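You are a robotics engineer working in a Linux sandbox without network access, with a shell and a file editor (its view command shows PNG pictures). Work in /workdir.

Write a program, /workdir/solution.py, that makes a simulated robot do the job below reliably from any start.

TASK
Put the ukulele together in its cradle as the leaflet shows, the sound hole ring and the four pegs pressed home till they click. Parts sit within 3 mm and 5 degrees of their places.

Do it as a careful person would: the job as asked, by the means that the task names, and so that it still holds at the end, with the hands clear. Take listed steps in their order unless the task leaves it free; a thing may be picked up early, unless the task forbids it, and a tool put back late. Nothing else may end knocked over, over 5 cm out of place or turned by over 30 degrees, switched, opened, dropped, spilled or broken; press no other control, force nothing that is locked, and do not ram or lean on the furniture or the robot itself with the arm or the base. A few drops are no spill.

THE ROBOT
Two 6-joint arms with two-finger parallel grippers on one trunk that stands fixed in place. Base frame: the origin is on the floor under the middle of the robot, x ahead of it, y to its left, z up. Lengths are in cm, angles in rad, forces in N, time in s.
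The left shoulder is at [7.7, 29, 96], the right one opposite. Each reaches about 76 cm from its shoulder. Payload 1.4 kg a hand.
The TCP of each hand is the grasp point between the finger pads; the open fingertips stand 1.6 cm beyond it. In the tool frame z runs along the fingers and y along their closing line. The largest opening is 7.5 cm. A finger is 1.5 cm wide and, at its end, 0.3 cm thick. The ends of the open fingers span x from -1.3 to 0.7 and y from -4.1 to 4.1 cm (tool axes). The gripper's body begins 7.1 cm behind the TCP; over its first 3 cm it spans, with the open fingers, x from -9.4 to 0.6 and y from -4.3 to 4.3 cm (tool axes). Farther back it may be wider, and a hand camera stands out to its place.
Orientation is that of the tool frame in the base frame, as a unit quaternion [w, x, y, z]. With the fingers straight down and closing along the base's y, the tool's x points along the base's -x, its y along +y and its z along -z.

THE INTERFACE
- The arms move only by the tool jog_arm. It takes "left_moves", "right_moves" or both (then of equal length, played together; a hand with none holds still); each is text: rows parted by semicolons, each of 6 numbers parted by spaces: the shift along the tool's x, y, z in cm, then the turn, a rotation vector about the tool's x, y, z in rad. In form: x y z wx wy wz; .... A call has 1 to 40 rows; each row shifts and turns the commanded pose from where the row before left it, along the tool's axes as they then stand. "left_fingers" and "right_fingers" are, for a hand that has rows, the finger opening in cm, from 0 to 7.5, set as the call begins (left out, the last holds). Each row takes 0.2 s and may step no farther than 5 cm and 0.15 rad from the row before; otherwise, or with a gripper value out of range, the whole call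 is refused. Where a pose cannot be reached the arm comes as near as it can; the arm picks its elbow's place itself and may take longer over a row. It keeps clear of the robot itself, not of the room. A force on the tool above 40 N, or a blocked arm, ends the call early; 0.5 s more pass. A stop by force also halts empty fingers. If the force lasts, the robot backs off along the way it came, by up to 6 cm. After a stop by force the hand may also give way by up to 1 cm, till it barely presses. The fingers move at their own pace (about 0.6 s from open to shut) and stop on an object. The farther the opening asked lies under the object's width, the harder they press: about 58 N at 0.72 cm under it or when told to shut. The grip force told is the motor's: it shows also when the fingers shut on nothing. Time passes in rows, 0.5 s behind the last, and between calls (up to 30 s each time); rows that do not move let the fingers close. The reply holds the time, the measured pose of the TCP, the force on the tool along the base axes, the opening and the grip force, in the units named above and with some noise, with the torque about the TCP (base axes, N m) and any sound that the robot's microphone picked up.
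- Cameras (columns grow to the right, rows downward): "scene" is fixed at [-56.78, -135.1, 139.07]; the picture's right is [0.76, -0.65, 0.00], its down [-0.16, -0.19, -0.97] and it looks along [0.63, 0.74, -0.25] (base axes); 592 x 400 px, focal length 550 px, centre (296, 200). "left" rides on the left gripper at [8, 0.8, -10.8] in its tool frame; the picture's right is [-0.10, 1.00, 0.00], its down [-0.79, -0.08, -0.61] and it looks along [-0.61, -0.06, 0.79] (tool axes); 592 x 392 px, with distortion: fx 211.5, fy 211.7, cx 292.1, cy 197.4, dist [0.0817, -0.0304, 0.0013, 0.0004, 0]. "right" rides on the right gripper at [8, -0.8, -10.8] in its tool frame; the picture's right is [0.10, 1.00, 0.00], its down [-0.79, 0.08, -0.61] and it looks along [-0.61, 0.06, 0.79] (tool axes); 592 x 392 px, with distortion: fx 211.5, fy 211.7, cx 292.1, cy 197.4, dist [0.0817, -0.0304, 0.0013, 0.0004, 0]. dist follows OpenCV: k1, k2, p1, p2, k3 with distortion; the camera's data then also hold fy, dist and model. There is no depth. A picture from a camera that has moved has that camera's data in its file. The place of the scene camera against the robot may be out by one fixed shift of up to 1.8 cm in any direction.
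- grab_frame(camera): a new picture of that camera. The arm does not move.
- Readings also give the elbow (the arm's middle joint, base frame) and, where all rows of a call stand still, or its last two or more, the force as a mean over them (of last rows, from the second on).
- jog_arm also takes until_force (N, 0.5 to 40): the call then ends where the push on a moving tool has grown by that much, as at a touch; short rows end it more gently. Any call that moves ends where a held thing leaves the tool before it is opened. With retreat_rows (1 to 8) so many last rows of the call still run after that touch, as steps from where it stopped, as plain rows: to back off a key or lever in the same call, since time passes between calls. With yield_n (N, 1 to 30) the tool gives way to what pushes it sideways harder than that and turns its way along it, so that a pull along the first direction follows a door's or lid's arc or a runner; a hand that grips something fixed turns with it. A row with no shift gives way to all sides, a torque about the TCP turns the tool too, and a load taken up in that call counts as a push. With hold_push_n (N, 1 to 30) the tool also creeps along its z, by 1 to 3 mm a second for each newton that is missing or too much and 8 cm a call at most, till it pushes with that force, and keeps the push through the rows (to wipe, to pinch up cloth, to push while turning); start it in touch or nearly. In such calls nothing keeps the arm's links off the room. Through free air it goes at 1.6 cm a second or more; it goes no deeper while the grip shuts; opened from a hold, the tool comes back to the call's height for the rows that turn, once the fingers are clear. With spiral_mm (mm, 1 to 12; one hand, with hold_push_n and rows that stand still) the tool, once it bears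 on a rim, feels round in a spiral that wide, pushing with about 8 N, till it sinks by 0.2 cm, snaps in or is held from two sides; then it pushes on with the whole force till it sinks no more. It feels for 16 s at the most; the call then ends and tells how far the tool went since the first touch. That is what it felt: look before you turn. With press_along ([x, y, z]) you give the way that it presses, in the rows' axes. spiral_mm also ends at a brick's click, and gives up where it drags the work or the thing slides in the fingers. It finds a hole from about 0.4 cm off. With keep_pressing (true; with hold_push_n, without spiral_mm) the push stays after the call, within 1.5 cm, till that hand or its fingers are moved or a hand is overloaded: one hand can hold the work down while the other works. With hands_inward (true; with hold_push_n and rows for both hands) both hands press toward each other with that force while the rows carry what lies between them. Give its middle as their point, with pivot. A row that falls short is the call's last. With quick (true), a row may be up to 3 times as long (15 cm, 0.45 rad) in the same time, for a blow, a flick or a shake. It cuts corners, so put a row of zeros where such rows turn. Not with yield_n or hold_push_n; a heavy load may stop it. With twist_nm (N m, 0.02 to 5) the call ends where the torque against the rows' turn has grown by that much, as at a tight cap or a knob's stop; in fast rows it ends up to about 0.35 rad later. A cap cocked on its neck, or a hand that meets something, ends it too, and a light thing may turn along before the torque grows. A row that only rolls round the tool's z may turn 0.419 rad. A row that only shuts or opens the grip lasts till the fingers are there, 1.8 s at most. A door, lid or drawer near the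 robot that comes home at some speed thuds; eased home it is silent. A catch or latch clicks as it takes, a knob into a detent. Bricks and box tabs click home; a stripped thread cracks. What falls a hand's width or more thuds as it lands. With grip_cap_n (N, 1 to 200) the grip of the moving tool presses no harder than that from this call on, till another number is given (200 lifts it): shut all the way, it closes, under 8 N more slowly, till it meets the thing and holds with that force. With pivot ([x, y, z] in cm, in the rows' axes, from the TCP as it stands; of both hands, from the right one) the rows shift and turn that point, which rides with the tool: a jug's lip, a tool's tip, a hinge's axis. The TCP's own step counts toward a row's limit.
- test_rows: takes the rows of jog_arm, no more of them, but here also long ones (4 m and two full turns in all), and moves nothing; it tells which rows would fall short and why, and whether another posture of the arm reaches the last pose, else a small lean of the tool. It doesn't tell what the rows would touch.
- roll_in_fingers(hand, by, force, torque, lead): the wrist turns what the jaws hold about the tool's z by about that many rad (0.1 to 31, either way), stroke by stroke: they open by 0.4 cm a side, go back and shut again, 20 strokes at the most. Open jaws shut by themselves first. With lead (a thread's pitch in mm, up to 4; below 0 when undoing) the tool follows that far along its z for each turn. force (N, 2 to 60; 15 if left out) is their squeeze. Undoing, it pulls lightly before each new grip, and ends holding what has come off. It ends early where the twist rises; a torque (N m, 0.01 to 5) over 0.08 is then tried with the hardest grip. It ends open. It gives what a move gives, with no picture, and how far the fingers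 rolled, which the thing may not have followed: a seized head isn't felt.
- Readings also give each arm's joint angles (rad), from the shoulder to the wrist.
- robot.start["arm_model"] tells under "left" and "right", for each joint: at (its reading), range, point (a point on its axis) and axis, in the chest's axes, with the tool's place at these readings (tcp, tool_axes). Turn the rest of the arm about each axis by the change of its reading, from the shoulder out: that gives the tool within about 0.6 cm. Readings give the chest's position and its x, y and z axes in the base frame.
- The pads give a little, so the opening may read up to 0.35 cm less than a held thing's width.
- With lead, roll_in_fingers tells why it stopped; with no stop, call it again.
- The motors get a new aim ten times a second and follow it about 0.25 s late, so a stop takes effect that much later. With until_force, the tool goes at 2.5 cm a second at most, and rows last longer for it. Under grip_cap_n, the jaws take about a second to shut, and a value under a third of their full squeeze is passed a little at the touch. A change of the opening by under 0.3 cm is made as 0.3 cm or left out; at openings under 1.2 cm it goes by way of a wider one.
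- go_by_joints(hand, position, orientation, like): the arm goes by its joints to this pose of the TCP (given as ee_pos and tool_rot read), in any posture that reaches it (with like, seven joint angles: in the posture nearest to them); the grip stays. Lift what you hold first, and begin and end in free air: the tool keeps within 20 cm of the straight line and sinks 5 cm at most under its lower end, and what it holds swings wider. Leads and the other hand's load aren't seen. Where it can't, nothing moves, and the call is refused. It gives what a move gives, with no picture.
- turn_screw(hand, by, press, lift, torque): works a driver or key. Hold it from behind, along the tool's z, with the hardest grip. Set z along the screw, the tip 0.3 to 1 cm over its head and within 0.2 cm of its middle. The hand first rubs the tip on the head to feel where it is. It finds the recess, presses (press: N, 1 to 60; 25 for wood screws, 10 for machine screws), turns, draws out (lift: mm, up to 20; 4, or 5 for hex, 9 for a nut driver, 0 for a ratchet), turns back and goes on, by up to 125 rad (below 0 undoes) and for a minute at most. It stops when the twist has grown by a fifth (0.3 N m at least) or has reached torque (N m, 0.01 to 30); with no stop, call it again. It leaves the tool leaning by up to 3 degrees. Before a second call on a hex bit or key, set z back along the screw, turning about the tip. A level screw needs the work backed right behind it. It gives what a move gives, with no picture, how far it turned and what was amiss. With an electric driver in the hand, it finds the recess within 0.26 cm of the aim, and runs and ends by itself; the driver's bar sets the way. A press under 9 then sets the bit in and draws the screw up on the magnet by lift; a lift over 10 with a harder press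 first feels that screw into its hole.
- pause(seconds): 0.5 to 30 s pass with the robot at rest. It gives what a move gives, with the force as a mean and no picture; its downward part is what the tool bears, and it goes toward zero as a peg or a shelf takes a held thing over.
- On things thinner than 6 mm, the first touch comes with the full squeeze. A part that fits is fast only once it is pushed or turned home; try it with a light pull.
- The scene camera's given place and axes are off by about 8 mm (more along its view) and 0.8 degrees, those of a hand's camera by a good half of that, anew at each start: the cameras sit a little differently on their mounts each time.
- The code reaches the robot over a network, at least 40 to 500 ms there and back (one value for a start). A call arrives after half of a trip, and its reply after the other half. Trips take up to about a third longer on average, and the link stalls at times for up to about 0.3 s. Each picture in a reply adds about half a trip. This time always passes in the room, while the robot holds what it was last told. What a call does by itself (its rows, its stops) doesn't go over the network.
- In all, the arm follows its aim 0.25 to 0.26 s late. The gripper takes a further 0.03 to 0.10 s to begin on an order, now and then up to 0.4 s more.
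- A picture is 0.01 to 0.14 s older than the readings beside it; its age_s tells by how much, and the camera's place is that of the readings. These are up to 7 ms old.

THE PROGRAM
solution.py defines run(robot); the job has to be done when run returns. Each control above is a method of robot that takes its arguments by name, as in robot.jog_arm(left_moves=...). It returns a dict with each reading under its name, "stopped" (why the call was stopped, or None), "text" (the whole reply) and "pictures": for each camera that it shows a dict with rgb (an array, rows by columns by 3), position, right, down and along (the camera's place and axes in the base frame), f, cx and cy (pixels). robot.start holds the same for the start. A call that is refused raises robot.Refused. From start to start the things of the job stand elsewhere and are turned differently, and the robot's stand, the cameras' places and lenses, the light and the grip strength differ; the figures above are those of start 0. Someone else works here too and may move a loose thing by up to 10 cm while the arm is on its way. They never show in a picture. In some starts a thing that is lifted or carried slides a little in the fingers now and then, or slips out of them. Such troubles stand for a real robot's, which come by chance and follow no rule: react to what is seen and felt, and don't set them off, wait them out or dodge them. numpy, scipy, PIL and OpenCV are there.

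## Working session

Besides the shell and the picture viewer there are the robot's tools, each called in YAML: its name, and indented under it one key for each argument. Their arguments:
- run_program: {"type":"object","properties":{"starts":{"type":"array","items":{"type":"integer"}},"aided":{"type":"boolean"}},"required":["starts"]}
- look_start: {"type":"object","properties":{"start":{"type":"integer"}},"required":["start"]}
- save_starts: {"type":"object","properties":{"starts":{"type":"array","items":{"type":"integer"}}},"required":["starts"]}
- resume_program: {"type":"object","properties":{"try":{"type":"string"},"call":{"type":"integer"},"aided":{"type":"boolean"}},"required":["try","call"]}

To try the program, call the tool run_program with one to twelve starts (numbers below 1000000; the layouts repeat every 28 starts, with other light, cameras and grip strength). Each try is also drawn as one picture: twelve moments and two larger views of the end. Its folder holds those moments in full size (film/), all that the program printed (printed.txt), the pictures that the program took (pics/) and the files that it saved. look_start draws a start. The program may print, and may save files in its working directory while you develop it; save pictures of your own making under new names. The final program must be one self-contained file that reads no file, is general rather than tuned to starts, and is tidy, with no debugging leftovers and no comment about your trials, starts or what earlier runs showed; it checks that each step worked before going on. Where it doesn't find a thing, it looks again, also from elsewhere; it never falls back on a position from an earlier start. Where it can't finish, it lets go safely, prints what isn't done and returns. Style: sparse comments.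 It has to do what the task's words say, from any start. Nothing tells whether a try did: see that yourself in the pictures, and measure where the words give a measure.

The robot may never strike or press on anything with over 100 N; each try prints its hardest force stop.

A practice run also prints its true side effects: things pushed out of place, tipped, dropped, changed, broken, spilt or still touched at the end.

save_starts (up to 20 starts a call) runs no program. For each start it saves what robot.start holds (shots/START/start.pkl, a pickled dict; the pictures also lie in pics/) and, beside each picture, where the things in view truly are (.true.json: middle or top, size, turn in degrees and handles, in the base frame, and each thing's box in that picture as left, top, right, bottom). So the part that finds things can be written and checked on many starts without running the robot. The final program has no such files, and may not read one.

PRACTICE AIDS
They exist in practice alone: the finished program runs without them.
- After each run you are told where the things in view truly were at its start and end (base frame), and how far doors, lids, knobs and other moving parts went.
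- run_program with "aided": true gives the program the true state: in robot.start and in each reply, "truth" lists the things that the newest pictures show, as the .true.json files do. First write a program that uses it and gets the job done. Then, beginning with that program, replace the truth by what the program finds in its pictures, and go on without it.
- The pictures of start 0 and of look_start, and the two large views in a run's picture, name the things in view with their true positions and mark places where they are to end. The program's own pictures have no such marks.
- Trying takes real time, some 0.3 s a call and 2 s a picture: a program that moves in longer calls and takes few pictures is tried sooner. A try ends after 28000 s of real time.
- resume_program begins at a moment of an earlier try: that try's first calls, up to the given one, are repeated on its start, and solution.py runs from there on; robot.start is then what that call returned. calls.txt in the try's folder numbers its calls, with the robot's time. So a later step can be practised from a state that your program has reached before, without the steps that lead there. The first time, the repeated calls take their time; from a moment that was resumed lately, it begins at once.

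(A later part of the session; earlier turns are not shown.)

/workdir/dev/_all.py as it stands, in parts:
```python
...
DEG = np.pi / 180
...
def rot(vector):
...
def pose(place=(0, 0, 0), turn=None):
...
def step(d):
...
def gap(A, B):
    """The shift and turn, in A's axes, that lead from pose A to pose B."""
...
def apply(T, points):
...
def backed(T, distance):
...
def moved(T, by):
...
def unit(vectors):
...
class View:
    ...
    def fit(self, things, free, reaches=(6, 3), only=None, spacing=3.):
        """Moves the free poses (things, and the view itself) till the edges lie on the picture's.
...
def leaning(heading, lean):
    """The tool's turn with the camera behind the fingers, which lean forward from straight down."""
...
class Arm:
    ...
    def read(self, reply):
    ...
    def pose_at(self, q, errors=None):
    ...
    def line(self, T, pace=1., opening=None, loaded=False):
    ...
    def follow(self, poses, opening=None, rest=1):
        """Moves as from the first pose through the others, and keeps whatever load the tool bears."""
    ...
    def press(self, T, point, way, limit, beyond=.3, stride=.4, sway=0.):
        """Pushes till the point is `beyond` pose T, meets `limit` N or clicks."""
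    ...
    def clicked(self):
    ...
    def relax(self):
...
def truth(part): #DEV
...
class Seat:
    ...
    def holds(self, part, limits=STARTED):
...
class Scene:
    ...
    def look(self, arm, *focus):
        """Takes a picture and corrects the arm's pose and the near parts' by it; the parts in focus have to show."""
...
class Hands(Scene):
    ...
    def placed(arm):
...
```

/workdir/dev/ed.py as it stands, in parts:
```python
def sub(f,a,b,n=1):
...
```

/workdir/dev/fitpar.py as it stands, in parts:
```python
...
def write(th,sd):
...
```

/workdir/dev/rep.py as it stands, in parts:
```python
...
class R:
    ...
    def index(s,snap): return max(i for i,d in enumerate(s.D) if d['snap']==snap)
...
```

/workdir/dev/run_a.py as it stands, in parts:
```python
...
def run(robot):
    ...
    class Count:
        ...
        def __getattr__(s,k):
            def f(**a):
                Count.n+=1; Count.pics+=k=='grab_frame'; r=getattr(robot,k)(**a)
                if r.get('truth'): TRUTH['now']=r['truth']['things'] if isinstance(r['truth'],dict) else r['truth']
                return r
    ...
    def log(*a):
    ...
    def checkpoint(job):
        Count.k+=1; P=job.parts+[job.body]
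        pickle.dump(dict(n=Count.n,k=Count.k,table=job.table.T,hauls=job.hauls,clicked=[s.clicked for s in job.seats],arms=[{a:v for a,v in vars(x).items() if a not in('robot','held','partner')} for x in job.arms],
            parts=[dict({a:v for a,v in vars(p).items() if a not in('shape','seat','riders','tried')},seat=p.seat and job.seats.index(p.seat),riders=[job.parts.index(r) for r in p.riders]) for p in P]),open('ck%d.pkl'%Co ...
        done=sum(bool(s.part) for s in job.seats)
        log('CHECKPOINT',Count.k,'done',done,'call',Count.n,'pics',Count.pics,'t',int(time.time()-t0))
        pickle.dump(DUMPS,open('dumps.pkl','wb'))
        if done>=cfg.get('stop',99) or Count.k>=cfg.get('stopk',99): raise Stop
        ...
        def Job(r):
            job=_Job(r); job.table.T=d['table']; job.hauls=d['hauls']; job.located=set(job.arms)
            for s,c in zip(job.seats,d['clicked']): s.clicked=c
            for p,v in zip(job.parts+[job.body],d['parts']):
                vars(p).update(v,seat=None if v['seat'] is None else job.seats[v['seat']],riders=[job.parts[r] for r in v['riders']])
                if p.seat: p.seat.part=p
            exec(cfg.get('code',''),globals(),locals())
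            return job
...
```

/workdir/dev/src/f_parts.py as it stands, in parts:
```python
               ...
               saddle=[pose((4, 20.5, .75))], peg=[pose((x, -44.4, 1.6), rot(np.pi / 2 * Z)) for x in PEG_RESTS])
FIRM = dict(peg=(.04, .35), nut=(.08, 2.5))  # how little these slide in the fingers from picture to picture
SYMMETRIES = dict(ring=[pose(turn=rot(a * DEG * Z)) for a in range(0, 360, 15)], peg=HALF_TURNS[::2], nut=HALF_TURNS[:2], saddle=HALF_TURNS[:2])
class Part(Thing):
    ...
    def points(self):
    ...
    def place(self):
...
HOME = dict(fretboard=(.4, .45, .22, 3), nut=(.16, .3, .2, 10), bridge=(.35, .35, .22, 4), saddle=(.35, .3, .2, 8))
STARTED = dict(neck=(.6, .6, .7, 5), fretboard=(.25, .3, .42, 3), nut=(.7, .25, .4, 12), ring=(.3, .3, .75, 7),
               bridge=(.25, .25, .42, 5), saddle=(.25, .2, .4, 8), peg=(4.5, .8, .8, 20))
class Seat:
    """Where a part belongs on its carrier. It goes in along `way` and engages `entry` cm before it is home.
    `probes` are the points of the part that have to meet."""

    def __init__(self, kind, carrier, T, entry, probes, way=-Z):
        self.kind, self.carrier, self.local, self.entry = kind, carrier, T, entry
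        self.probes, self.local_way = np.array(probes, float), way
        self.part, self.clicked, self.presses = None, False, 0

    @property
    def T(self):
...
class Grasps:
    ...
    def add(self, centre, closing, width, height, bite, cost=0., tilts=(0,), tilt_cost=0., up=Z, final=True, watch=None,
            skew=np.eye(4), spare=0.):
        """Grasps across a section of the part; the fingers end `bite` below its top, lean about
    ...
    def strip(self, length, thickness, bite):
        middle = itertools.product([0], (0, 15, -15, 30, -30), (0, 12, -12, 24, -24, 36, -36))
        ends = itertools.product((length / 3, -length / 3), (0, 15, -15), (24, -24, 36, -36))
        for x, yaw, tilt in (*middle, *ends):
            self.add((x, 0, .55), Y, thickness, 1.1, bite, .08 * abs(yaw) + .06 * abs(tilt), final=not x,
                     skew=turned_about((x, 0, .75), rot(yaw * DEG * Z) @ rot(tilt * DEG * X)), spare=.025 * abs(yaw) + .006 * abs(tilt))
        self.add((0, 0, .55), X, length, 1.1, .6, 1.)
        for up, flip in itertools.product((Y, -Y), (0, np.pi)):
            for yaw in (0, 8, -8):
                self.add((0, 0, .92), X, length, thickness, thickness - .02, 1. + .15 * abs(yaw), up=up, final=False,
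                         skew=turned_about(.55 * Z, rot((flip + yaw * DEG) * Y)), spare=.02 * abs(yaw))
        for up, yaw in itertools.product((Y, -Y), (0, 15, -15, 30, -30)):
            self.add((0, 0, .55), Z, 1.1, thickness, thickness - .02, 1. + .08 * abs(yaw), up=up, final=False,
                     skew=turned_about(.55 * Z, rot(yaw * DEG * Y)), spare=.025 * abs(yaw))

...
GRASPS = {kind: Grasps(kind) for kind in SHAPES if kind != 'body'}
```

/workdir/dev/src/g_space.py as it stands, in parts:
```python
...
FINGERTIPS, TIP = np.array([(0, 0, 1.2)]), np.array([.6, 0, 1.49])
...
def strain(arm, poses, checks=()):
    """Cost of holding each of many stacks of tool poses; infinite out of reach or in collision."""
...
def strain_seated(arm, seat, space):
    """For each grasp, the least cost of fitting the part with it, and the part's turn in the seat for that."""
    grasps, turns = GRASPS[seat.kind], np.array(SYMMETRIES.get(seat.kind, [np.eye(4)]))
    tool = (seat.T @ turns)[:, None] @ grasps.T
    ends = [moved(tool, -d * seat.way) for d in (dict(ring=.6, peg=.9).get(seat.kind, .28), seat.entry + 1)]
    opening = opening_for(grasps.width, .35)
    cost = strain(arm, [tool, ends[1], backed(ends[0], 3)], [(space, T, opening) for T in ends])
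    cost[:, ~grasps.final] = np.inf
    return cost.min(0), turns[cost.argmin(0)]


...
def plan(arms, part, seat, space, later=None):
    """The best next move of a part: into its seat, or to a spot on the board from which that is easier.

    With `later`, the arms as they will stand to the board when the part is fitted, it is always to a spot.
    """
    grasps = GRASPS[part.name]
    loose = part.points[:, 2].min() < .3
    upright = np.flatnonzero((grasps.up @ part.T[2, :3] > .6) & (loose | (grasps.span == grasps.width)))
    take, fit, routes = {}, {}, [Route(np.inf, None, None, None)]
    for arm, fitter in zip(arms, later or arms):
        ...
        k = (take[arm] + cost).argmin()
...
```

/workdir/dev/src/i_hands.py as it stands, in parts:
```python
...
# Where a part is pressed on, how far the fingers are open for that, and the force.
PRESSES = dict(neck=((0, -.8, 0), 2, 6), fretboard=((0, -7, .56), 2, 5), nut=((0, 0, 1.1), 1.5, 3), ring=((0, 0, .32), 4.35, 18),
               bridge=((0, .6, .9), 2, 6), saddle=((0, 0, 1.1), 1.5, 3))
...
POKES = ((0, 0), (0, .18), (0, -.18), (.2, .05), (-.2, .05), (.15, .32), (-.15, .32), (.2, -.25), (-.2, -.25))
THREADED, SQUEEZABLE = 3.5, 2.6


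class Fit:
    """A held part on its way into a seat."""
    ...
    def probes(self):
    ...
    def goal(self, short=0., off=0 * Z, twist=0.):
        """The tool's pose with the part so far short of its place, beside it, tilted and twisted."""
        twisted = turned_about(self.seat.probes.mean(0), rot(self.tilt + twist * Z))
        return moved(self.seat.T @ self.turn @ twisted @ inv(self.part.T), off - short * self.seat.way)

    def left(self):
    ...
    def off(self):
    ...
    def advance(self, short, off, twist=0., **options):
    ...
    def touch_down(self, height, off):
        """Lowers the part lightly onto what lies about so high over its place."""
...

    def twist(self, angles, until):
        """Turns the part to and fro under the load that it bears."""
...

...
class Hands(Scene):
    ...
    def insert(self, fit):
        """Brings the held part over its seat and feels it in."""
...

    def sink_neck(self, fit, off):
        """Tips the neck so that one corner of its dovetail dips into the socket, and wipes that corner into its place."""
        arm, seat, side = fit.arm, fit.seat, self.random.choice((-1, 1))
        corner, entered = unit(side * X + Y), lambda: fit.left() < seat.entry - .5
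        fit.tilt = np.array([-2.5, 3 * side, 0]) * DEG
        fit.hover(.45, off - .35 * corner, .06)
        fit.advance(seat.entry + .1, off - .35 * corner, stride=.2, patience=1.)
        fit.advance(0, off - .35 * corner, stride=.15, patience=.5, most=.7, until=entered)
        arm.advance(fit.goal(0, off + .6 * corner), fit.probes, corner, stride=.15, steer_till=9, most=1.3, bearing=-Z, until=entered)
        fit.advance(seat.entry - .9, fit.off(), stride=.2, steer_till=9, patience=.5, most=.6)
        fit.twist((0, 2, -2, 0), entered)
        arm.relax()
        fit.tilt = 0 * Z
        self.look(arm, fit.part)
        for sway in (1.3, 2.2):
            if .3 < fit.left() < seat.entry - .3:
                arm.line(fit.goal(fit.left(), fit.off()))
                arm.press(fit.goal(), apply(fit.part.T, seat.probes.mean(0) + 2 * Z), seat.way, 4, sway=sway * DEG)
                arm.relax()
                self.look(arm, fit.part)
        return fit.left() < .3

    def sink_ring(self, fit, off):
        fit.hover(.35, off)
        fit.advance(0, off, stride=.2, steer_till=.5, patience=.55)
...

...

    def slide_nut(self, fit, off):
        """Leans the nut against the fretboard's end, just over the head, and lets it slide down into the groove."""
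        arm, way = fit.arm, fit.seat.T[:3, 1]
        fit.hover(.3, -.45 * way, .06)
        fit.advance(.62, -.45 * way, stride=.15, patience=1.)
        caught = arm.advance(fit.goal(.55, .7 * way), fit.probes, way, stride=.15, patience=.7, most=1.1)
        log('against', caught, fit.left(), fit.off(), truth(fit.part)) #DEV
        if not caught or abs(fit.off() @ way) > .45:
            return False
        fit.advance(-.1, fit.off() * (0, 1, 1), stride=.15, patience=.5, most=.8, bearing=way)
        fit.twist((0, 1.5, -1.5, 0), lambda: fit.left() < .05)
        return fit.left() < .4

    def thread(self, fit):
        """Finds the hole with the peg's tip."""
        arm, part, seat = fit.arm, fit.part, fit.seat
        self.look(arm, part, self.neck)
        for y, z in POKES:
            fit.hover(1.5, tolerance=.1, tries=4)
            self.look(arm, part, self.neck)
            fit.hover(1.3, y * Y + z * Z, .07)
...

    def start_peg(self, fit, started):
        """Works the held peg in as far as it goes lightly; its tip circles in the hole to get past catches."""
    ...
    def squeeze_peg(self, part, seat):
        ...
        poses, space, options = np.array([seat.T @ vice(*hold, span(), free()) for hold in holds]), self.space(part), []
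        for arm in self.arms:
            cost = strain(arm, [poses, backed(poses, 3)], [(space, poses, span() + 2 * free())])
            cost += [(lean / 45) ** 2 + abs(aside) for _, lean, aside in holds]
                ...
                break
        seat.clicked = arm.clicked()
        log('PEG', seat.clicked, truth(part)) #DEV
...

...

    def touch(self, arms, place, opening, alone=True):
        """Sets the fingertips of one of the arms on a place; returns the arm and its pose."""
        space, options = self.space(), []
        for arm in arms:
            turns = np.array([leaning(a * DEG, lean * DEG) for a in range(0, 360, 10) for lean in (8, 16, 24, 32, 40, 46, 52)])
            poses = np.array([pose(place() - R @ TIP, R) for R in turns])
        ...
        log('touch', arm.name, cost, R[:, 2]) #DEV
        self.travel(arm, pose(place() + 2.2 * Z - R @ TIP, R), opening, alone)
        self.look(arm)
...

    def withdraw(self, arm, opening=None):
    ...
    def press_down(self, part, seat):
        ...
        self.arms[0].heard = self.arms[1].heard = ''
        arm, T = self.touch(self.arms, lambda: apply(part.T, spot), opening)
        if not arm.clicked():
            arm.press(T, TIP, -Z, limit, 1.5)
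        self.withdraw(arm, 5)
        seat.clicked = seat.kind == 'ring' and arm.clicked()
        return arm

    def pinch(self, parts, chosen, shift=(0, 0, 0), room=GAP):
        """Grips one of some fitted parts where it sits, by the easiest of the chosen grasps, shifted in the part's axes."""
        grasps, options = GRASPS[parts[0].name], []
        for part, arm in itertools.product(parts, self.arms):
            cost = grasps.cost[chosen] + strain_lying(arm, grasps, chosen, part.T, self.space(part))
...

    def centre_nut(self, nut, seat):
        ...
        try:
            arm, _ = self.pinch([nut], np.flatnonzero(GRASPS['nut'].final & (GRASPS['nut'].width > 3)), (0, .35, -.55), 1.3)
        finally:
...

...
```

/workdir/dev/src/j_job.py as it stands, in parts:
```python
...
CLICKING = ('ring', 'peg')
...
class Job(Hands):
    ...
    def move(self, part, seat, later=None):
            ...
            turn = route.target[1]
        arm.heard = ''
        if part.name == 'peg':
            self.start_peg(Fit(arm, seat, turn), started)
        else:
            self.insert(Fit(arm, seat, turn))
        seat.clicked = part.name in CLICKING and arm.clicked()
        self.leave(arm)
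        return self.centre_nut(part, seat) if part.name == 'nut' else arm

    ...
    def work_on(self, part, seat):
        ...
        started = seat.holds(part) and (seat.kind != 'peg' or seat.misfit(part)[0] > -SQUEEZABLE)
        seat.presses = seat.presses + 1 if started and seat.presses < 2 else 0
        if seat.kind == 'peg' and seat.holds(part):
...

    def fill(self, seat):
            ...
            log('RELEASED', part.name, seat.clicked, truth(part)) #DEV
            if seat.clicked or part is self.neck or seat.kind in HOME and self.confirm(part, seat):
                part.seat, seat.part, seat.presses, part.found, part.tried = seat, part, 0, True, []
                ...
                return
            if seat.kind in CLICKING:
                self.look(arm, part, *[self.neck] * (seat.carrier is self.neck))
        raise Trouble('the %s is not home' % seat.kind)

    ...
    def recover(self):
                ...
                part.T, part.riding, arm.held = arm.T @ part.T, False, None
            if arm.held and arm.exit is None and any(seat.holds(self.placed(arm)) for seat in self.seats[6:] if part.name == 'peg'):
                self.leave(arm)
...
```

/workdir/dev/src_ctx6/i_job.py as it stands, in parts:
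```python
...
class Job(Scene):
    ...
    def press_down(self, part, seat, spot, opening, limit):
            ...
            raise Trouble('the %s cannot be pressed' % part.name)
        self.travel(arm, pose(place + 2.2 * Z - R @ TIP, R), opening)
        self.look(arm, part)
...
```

```bash
cd /workdir/dev; cat ed.py; cp -r src src_040; PYTHONPATH=. python - <<'E'
from ed import sub, between
import re
H='src/i_hands.py'; J='src/j_job.py'; P='src/f_parts.py'; G='src/g_space.py'
def rep(f,a,b,n=1):
    s=open(f).read(); assert s.count(a)>=1,(f,a); 
    if n==1: assert s.count(a)==1,(f,a,s.count(a))
    open(f,'w').write(s.replace(a,b))
def span(f,a,b,new):
    s=open(f).read(); i=s.index(a); j=s.index(b,i); open(f,'w').write(s[:i]+new+s[j:])
rep(H,"neck=((0, -.8, 0), 2, 6)","neck=((0, .7, 0), .6, 12)")
rep(H,"self.seat.T @ self.turn @ twisted @ inv","self.seat.T @ twisted @ self.turn @ inv")
rep(H,'''    def twist(self, angles, until):''','''    def ease(self):
        """Takes off the sideways load and keeps the downward one."""
        lag = (apply(self.arm.pose_at(self.arm.aim), self.probes) - apply(self.arm.T, self.probes)).mean(0)
        self.arm.follow([self.arm.T, moved(self.arm.T, lag * (-1, -1, 0))])

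    def wipe(self, way, beyond, most, until=lambda: False):
        """Slides the part over what it bears on, till it is caught or so far beyond its place."""
        self.arm.advance(self.goal(0, beyond * way), self.probes, way, stride=.15, steer_till=9, most=most, bearing=-Z, until=until)

    def twist(self, angles, until=lambda: False):''')
span(H,"    def sink_neck(","    def sink_ring(",'''    def sink_neck(self, fit, off):
        """Tips the neck so that one corner of its dovetail dips into the socket, and wipes that corner into its place.
        There the heel may still bear on the rim, so it is drawn back a little."""
        arm, seat, side = fit.arm, fit.seat, self.random.choice((-1, 1))
        corner, entered = unit(side * X + Y), lambda: fit.left() < seat.entry - .6
        fit.tilt = np.array([-2.5, 3 * side, 0]) * DEG
        fit.touch_down(seat.entry, off - .35 * corner)
        for way, beyond, most in (corner, .45, 1.), (-Y, .35, .6):
            fit.wipe(way, beyond, most, entered)
            fit.ease()
        fit.advance(0, fit.off(), stride=.2, steer_till=9, most=.4, until=entered)
        fit.twist((0, 3, -3, 0), entered)
        for pitch in (-.7, -3, 1.3, -5, -.7):
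            if entered() and fit.left() > .15:
                fit.tilt = pitch * DEG * X
                arm.relax()
                arm.line(fit.goal(fit.left(), fit.off()))
                arm.press(fit.goal(), apply(fit.part.T, seat.probes.mean(0) + 2 * Z), seat.way, 3, sway=1.3 * DEG)
                arm.exit = None if fit.left() < DEEP else arm.exit
        fit.tilt = 0 * Z
        arm.relax()
        return fit.left() < DEEP

''')
span(H,"    def slide_nut(","    def thread(",'''    def slide_nut(self, fit, off):
        """Wipes the nut over the head to the fretboard's end and back. It leans, so that its rear edge catches in the groove."""
        arm, way = fit.arm, fit.seat.T[:3, 1]
        fit.tilt = NUT_TILT
        fit.touch_down(.36, -.45 * way)
        fit.wipe(way, .35, 1.)
        log('against', fit.left(), fit.off(), truth(fit.part)) #DEV
        fit.ease()
        fit.wipe(-way, .3, .7)
        log('back', fit.left(), fit.off(), truth(fit.part)) #DEV
        fit.twist((0, 1.5, -1.5, 0))
        leant, fit.tilt = fit.goal(), 0 * Z
        arm.follow([leant @ step(share * gap(leant, fit.goal())) for share in np.linspace(0, 1, 7)])
        fit.ease()
        fit.advance(-.1, fit.off(), stride=.2, steer_till=9, most=.3)
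        arm.relax()
        self.look(arm, fit.part, self.neck)
        return fit.left() < .4 and abs(fit.off() @ way) < .22

''')
rep(H,"THREADED, SQUEEZABLE = 3.5, 2.6","THREADED, SQUEEZABLE = 3.5, 2.6\nDEEP = 2.6  # a neck that is no farther from home than this would lift the body with it")
span(H,"        if not arm.clicked():\n            arm.press(T, TIP","    def pinch(",'''        if not arm.clicked():
            arm.press(T, TIP, -Z, limit, 3)
        arm.relax()
        flush = (apply(arm.T, TIP) - apply(seat.T, spot))[2] < .2
        log('PRESSED', part.name, apply(arm.T, TIP) - apply(seat.T, spot), truth(part)) #DEV
        self.withdraw(arm, 5)
        seat.felt = arm.clicked() if seat.kind == 'ring' else part is self.neck and flush
        return arm

''')
rep(H,"seat.clicked","seat.felt",0)
rep(H,"np.flatnonzero(GRASPS['nut'].final & (GRASPS['nut'].width > 3))","np.flatnonzero((GRASPS['nut'].up[:, 2] > .6) & (GRASPS['nut'].width > 3))")
rep(H,"def touch(self, arms, place, opening, alone=True):\n        \"\"\"Sets the fingertips of one of the arms on","def touch(self, place, opening):\n        \"\"\"Sets the fingertips of one of the arms on")
rep(H,"        for arm in arms:\n            turns = np.array([leaning(a * DEG","        for arm in self.arms:\n            turns = np.array([leaning(a * DEG")
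rep(H,"R @ TIP, R), opening, alone)","R @ TIP, R), opening)")
rep(H,"self.touch(self.arms, lambda","self.touch(lambda")
rep(P,"self.part, self.clicked, self.presses = None, False, 0","self.part, self.felt, self.presses = None, False, 0")
rep(P,"    `probes` are the points of the part that have to meet.\"\"\"","    `probes` are the points of the part that have to meet. `felt` tells that it was felt or heard to go home.\"\"\"")
rep(P,"STARTED = dict(neck=(.6, .6, .7, 5)","STARTED = dict(neck=(1, .6, 3, 9)")
rep(P,"self.add((0, 0, .55), X, length, 1.1, .6, 1.)","self.add((0, 0, .55), X, length, 1.1, .6, 1., final=length > 4)")
rep(P,"FIRM = dict(","NUT_TILT = 8 * DEG * X\nFIRM = dict(")
rep(G,'''    loose = part.points[:, 2].min() < .3
    upright = np.flatnonzero((grasps.up @ part.T[2, :3] > .6) & (loose | (grasps.span == grasps.width)))
''','''    on_floor = part.points[:, 2].min() < .3
    usable = (grasps.up @ part.T[2, :3] > .6) & (on_floor | (part.T[2, 2] < .97) | (grasps.span == grasps.width))
    if part.name == 'nut' and not on_floor:
        usable &= grasps.width < 3  # by its ends it would take the fretboard along
    upright = np.flatnonzero(usable)
''')
rep(G,'''    cost = strain(arm, [tool, ends[1], backed(ends[0], 3)]''','''    leant = (seat.T @ pose(turn=rot(NUT_TILT * (seat.kind == 'nut'))) @ turns)[:, None] @ grasps.T
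    cost = strain(arm, [tool, leant, ends[1], backed(ends[0], 3)]''')
rep(J,'''        arm.heard = ''
        if part.name == 'peg':
            self.start_peg(Fit(arm, seat, turn), started)
        else:
            self.insert(Fit(arm, seat, turn))
        seat.clicked = part.name in CLICKING and arm.clicked()
''','''        fit, arm.heard = Fit(arm, seat, turn), ''
        if part.name == 'peg':
            self.start_peg(fit, started)
        else:
            self.insert(fit)
        seat.felt = arm.clicked() if part.name in CLICKING else part is self.neck and fit.left() < .15
''')
rep(J,"seat.presses = seat.presses + 1 if started and seat.presses < 2 else 0","seat.presses = seat.presses + 1 if started and (seat.presses < 2 or part is self.neck) else 0")
rep(J,"if seat.clicked or part is self.neck or seat.kind in HOME","if seat.felt or seat.kind in HOME")
rep(J,"            if seat.kind in CLICKING:\n                self.look(arm, part","            if seat.kind not in HOME:\n                self.look(arm, part")
rep(J,"seat.clicked","seat.felt",0)
rep(J,"for seat in self.seats[6:] if part.name == 'peg')","for seat in self.seats if seat.kind == part.name in ('neck', 'peg'))")
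rep('run_a.py',"[s.clicked for s","[s.felt for s"); rep('run_a.py',"s.clicked=c","s.felt=c")
E
grep -n "clicked" src/*.py; cat build.py; cat t22.py | head -40
```

```text
def sub(f,a,b,n=1):
    s=open('/workdir/dev/src/'+f.removesuffix('.py')+'.py').read(); assert s.count(a)>=1,(f,a); open('/workdir/dev/src/'+f.removesuffix('.py')+'.py','w').write(s.replace(a,b) if n==0 else s.replace(a,b,n))
def between(f,a,b,new):
    s=open('/workdir/dev/src/'+f.removesuffix('.py')+'.py').read(); i=s.index(a); j=s.index(b,i) if b else len(s); open('/workdir/dev/src/'+f.removesuffix('.py')+'.py','w').write(s[:i]+new+s[j:])
src/d_arm.py:261:            if force > limit or left < -beyond or self.clicked():
src/d_arm.py:264:    def clicked(self):
src/i_hands.py:311:        while not arm.clicked() and stuck < 4:
src/i_hands.py:319:        seat.felt = arm.clicked()
src/i_hands.py:362:        if not arm.clicked():
src/i_hands.py:368:        seat.felt = arm.clicked() if seat.kind == 'ring' else part is self.neck and flush
src/j_job.py:55:        seat.felt = arm.clicked() if part.name in CLICKING else part is self.neck and fit.left() < .15
import re,glob,sys,types
def source(upto=None,strip=True):
    fs=[f for f in sorted(glob.glob('/workdir/dev/src/*.py')) if upto is None or f.split('/')[-1][0]<=upto]
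    s='\n\n'.join(open(f).read() for f in fs)
    return re.sub(r'\bv\((-?[\d.]+)\)',r'\1',s) if strip else s
def module(upto=None):
    m=types.ModuleType('S'); s=source(upto); open('/workdir/dev/_all.py','w').write(s); exec(compile(s,'/workdir/dev/_all.py','exec'),m.__dict__); return m
if __name__=='__main__':
    s=source()
    if '--final' in sys.argv: sys.argv.remove('--final'); s=re.sub(r'\n{4,}','\n\n\n',''.join(l for l in s.splitlines(True) if '#DEV' not in l)).rstrip()+'\n'
    if len(sys.argv)>1: s+='\n\n'+'\n'.join(open(f).read() for f in sys.argv[1:])
    open('/workdir/solution.py','w').write(s); compile(s,'s','exec')
import build,numpy as np,sys,time
S=build.module(); globals().update({k:v for k,v in vars(S).items() if k[:2]!='__'})
def mk(dx,dy,shifts):
    def init(a,r,n): vars(a).update(name=n,side=SIDES[n],held=None,opening=7.5,mismatches=0,slack=0,errors=np.r_[-58-dx,-13-dy,-74.9,np.zeros(19)],cov=np.eye(22))
    S.Arm.__init__=init; job=S.Job(None)
    before=np.array([(4,20.5,0),(1.5,-27,0.)]); after=before+np.outer(shifts,X)
    turn=np.cross(unit(before[0]-before[1]),unit(after[0]-after[1])); M=pose(before.mean(0),rot(-turn))@pose(-after.mean(0)); job.rebase(M)
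    for seat in job.seats[:5]:
        p=job.named(seat.kind); p.T=seat.T; p.found=True; p.seat=seat
    return job,M
if __name__=='__main__':
  for dx,dy,xy in ((0,0,(11.2,15)),(0,5,(12.4,23.8)),(0,-5,(11.2,18)),(5,-5,(11,18)),(-5,5,(13.6,7.7)),(0,0,(14,8))):
    job,M=mk(dx,dy,[min(n-58-dx,0) for n in NEAR]); p=job.named('saddle'); row=[]
    for yaw in range(0,180,15):
        p.T=M@pose((*xy,TABLE_Z),rot(yaw*DEG*Z)); p.found=True
        r=plan(job.arms,p,job.seats[5],job.space(p))
        g=GRASPS['saddle']; row.append('%d:%.1f%s'%(yaw,r.cost,'' if r.arm is None else '(%d,s%d%s%s)'%(round(np.arcsin(g.T[r.grasp][2,0])/DEG),round((g.span-g.width)[r.grasp]*40),'L'*int(g.width[r.grasp]>1),'' if isinstance(r.target,tuple) else '>')))
    print(dx,dy,xy,' '.join(row),flush=True)
```

```bash
cd /workdir/dev; PYTHONPATH=. python - <<'E'
from ed import sub
sub('i_hands',"                arm.exit = None if fit.left() < DEEP else arm.exit\n","")
sub('j_job',"            if arm.held and arm.exit is None and any(seat.holds(self.placed(arm)) for seat in self.seats if seat.kind == part.name in ('neck', 'peg')):\n",
"            stays = arm.held and (part is self.neck or part.name == 'peg' and arm.exit is None)\n            if stays and any(seat.holds(self.placed(arm)) for seat in self.seats if seat.kind == part.name):\n")
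s=open('run_a.py').read()
s=s.replace("                Count.n+=1; Count.pics","                if os.path.exists('STOP'): raise Stop\n                Count.n+=1; Count.pics")
open('run_a.py','w').write(s)
E
python build.py run_a.py; cat cfg.txt; python t22.py | head -3
```

```text
{'all':dict(also=('neck',),troubles=7)}
0 0 (11.2, 15) 0:1.5(-38,s0) 15:2.7(-38,s15) 30:3.0(-22,s9) 45:2.4(-45,s0L) 60:2.3(-45,s0L) 75:1.7(-38,s0L) 90:2.1(-7,s6) 105:1.6(-22,s6) 120:1.6(-45,s3) 135:1.2(-38,s3) 150:0.8(-45,s0) 165:0.5(-38,s0)
0 5 (12.4, 23.8) 0:0.8(-45,s0) 15:0.8(-45,s0) 30:1.0(-45,s0) 45:2.2(-45,s15) 60:2.2(-30,s6) 75:2.2(-38,s6) 90:2.2(-7,s9) 105:2.2(-7,s9) 120:2.2(-7,s9) 135:1.9(-38,s6) 150:1.5(-45,s3) 165:0.9(-45,s0)
0 -5 (11.2, 18) 0:0.5(-38,s0) 15:1.7(-38,s15) 30:2.3(-22,s9) 45:2.1(-45,s0L) 60:1.8(-45,s0L) 75:1.5(-38,s0L) 90:1.5(-38,s0L) 105:1.6(-22,s6) 120:1.5(-45,s3) 135:1.1(-45,s0) 150:0.8(-45,s0) 165:0.5(-38,s0)
Traceback (most recent call last):
  File "/workdir/dev/t22.py", line 18, in <module>
    print(dx,dy,xy,' '.join(row),flush=True)
    ~~~~~^^^^^^^^^^^^^^^^^^^^^^^^^^^^^^^^^^^
BrokenPipeError: [Errno 32] Broken pipe
Exception ignored on flushing sys.stdout:
BrokenPipeError: [Errno 32] Broken pipe
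```

run_program:
  starts: [18,4]
  aided: true

```text
start 18: the program ran to its end; ended at 2875 s after 2064 calls; force stops 0; side effects: uk peg0 is still touched; picture: runs/041_start18/film.png
truly, at the start (base frame, cm): ukulele neck middle [46.5, -24.2, 77.2], turned -90.0 degrees; ukulele fretboard middle [45.0, 20.0, 76.0], turned -90.0 degrees; ebony string nut middle [59.5, 28.5, 76.2], turned -90.0 degrees; ukulele bridge middle [39.6, 12.2, 75.0], turned -178.0 degrees; sound hole ring middle [52.0, 34.5, 75.3], turned -165.0 degrees; friction peg middle [56.3, -40.0, 76.5], turned 0.0 degrees; friction peg middle [60.5, -40.0, 76.5], turned 0.0 degrees; friction peg middle [64.7, -40.0, 76.5], turned 0.0 degrees; friction peg middle [68.9, -40.0, 76.5], turned 0.0 degrees
truly, at the end (base frame, cm): ukulele neck middle [47.8, -19.3, 78.7], turned -94.0 degrees; ukulele fretboard middle [48.3, -12.4, 80.8], turned -94.0 degrees; ebony string nut middle [48.9, -23.3, 80.8], turned -94.0 degrees; ukulele bridge middle [50.6, 11.9, 81.0], turned -96.0 degrees; bridge saddle middle [50.6, 11.4, 81.4], turned 85.0 degrees; sound hole ring middle [49.7, 3.3, 80.3], turned 19.0 degrees; friction peg middle [37.8, -39.8, 76.3], turned -36.0 degrees; friction peg middle [42.0, -40.3, 76.3], turned -107.0 degrees; friction peg middle [45.6, -26.0, 79.5], turned -94.0 degrees; friction peg middle [45.3, -30.2, 79.6], turned -94.0 degrees; yellow patch plug middle [65.5, -50.2, 74.7], turned -90.0 degrees; yellow patch plug middle [65.5, -54.4, 74.7], turned -90.0 degrees; green patch plug middle [65.5, -58.6, 74.7], turned -90.0 degrees; green patch plug middle [65.5, -62.8, 74.7], turned -90.0 degrees; ukulele work board middle [42.1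, -6.3, 76.9], turned -96.0 degrees; yellow pedal lead middle [76.4, -52.3, 74.3]

start 4: the program ran to its end; ended at 2526 s after 1765 calls; force stops 0; side effects: none; picture: runs/041_start4/film.png
truly, at the start (base frame, cm): ukulele neck middle [41.5, -14.2, 77.2], turned -90.0 degrees; ukulele fretboard middle [40.0, 30.0, 76.0], turned -90.0 degrees; ebony string nut middle [54.5, 38.5, 76.2], turned -90.0 degrees; ukulele bridge middle [40.4, 8.3, 75.4], turned -95.0 degrees; bridge saddle middle [70.4, 41.8, 74.5], turned -60.0 degrees; sound hole ring middle [57.8, 43.5, 75.4], turned -87.0 degrees; friction peg middle [51.3, -30.0, 76.5], turned 0.0 degrees; friction peg middle [55.5, -30.0, 76.5], turned 0.0 degrees; friction peg middle [59.7, -30.0, 76.5], turned 0.0 degrees; friction peg middle [63.9, -30.0, 76.5], turned 0.0 degrees; blue patch plug middle [60.5, 48.2, 74.7], turned -90.0 degrees; blue patch plug middle [60.5, 52.4, 74.7], turned -90.0 degrees; yellow patch plug middle [60.5, -44.4, 74.7], turned -90.0 degrees; green patch plug middle [60.5, -48.6, 74.7], turned -90.0 degrees; yellow patch plug middle [60.5, -40.2, 74.7], turned -90.0 degrees; red patch plug middle [60.5, 56.6, 74.7], turned -90.0 degrees
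truly, at the end (base frame, cm): ukulele neck middle [56.1, -9.0, 78.7], turned -90.0 degrees; ukulele fretboard middle [56.1, -2.1, 80.8], turned -90.0 degrees; ukulele bridge middle [56.2, 22.4, 81.0], turned -90.0 degrees; bridge saddle middle [56.2, 21.8, 81.4], turned -90.0 degrees; sound hole ring middle [56.2, 13.7, 80.3], turned 2.0 degrees; friction peg middle [54.4, -15.8, 79.6], turned -90.0 degrees; friction peg middle [54.4, -20.0, 79.6], turned -90.0 degrees; friction peg middle [57.9, -18.0, 79.6], turned 90.0 degrees; friction peg middle [57.7, -22.2, 79.6], turned 90.0 degrees
The ukulele is put together.
```

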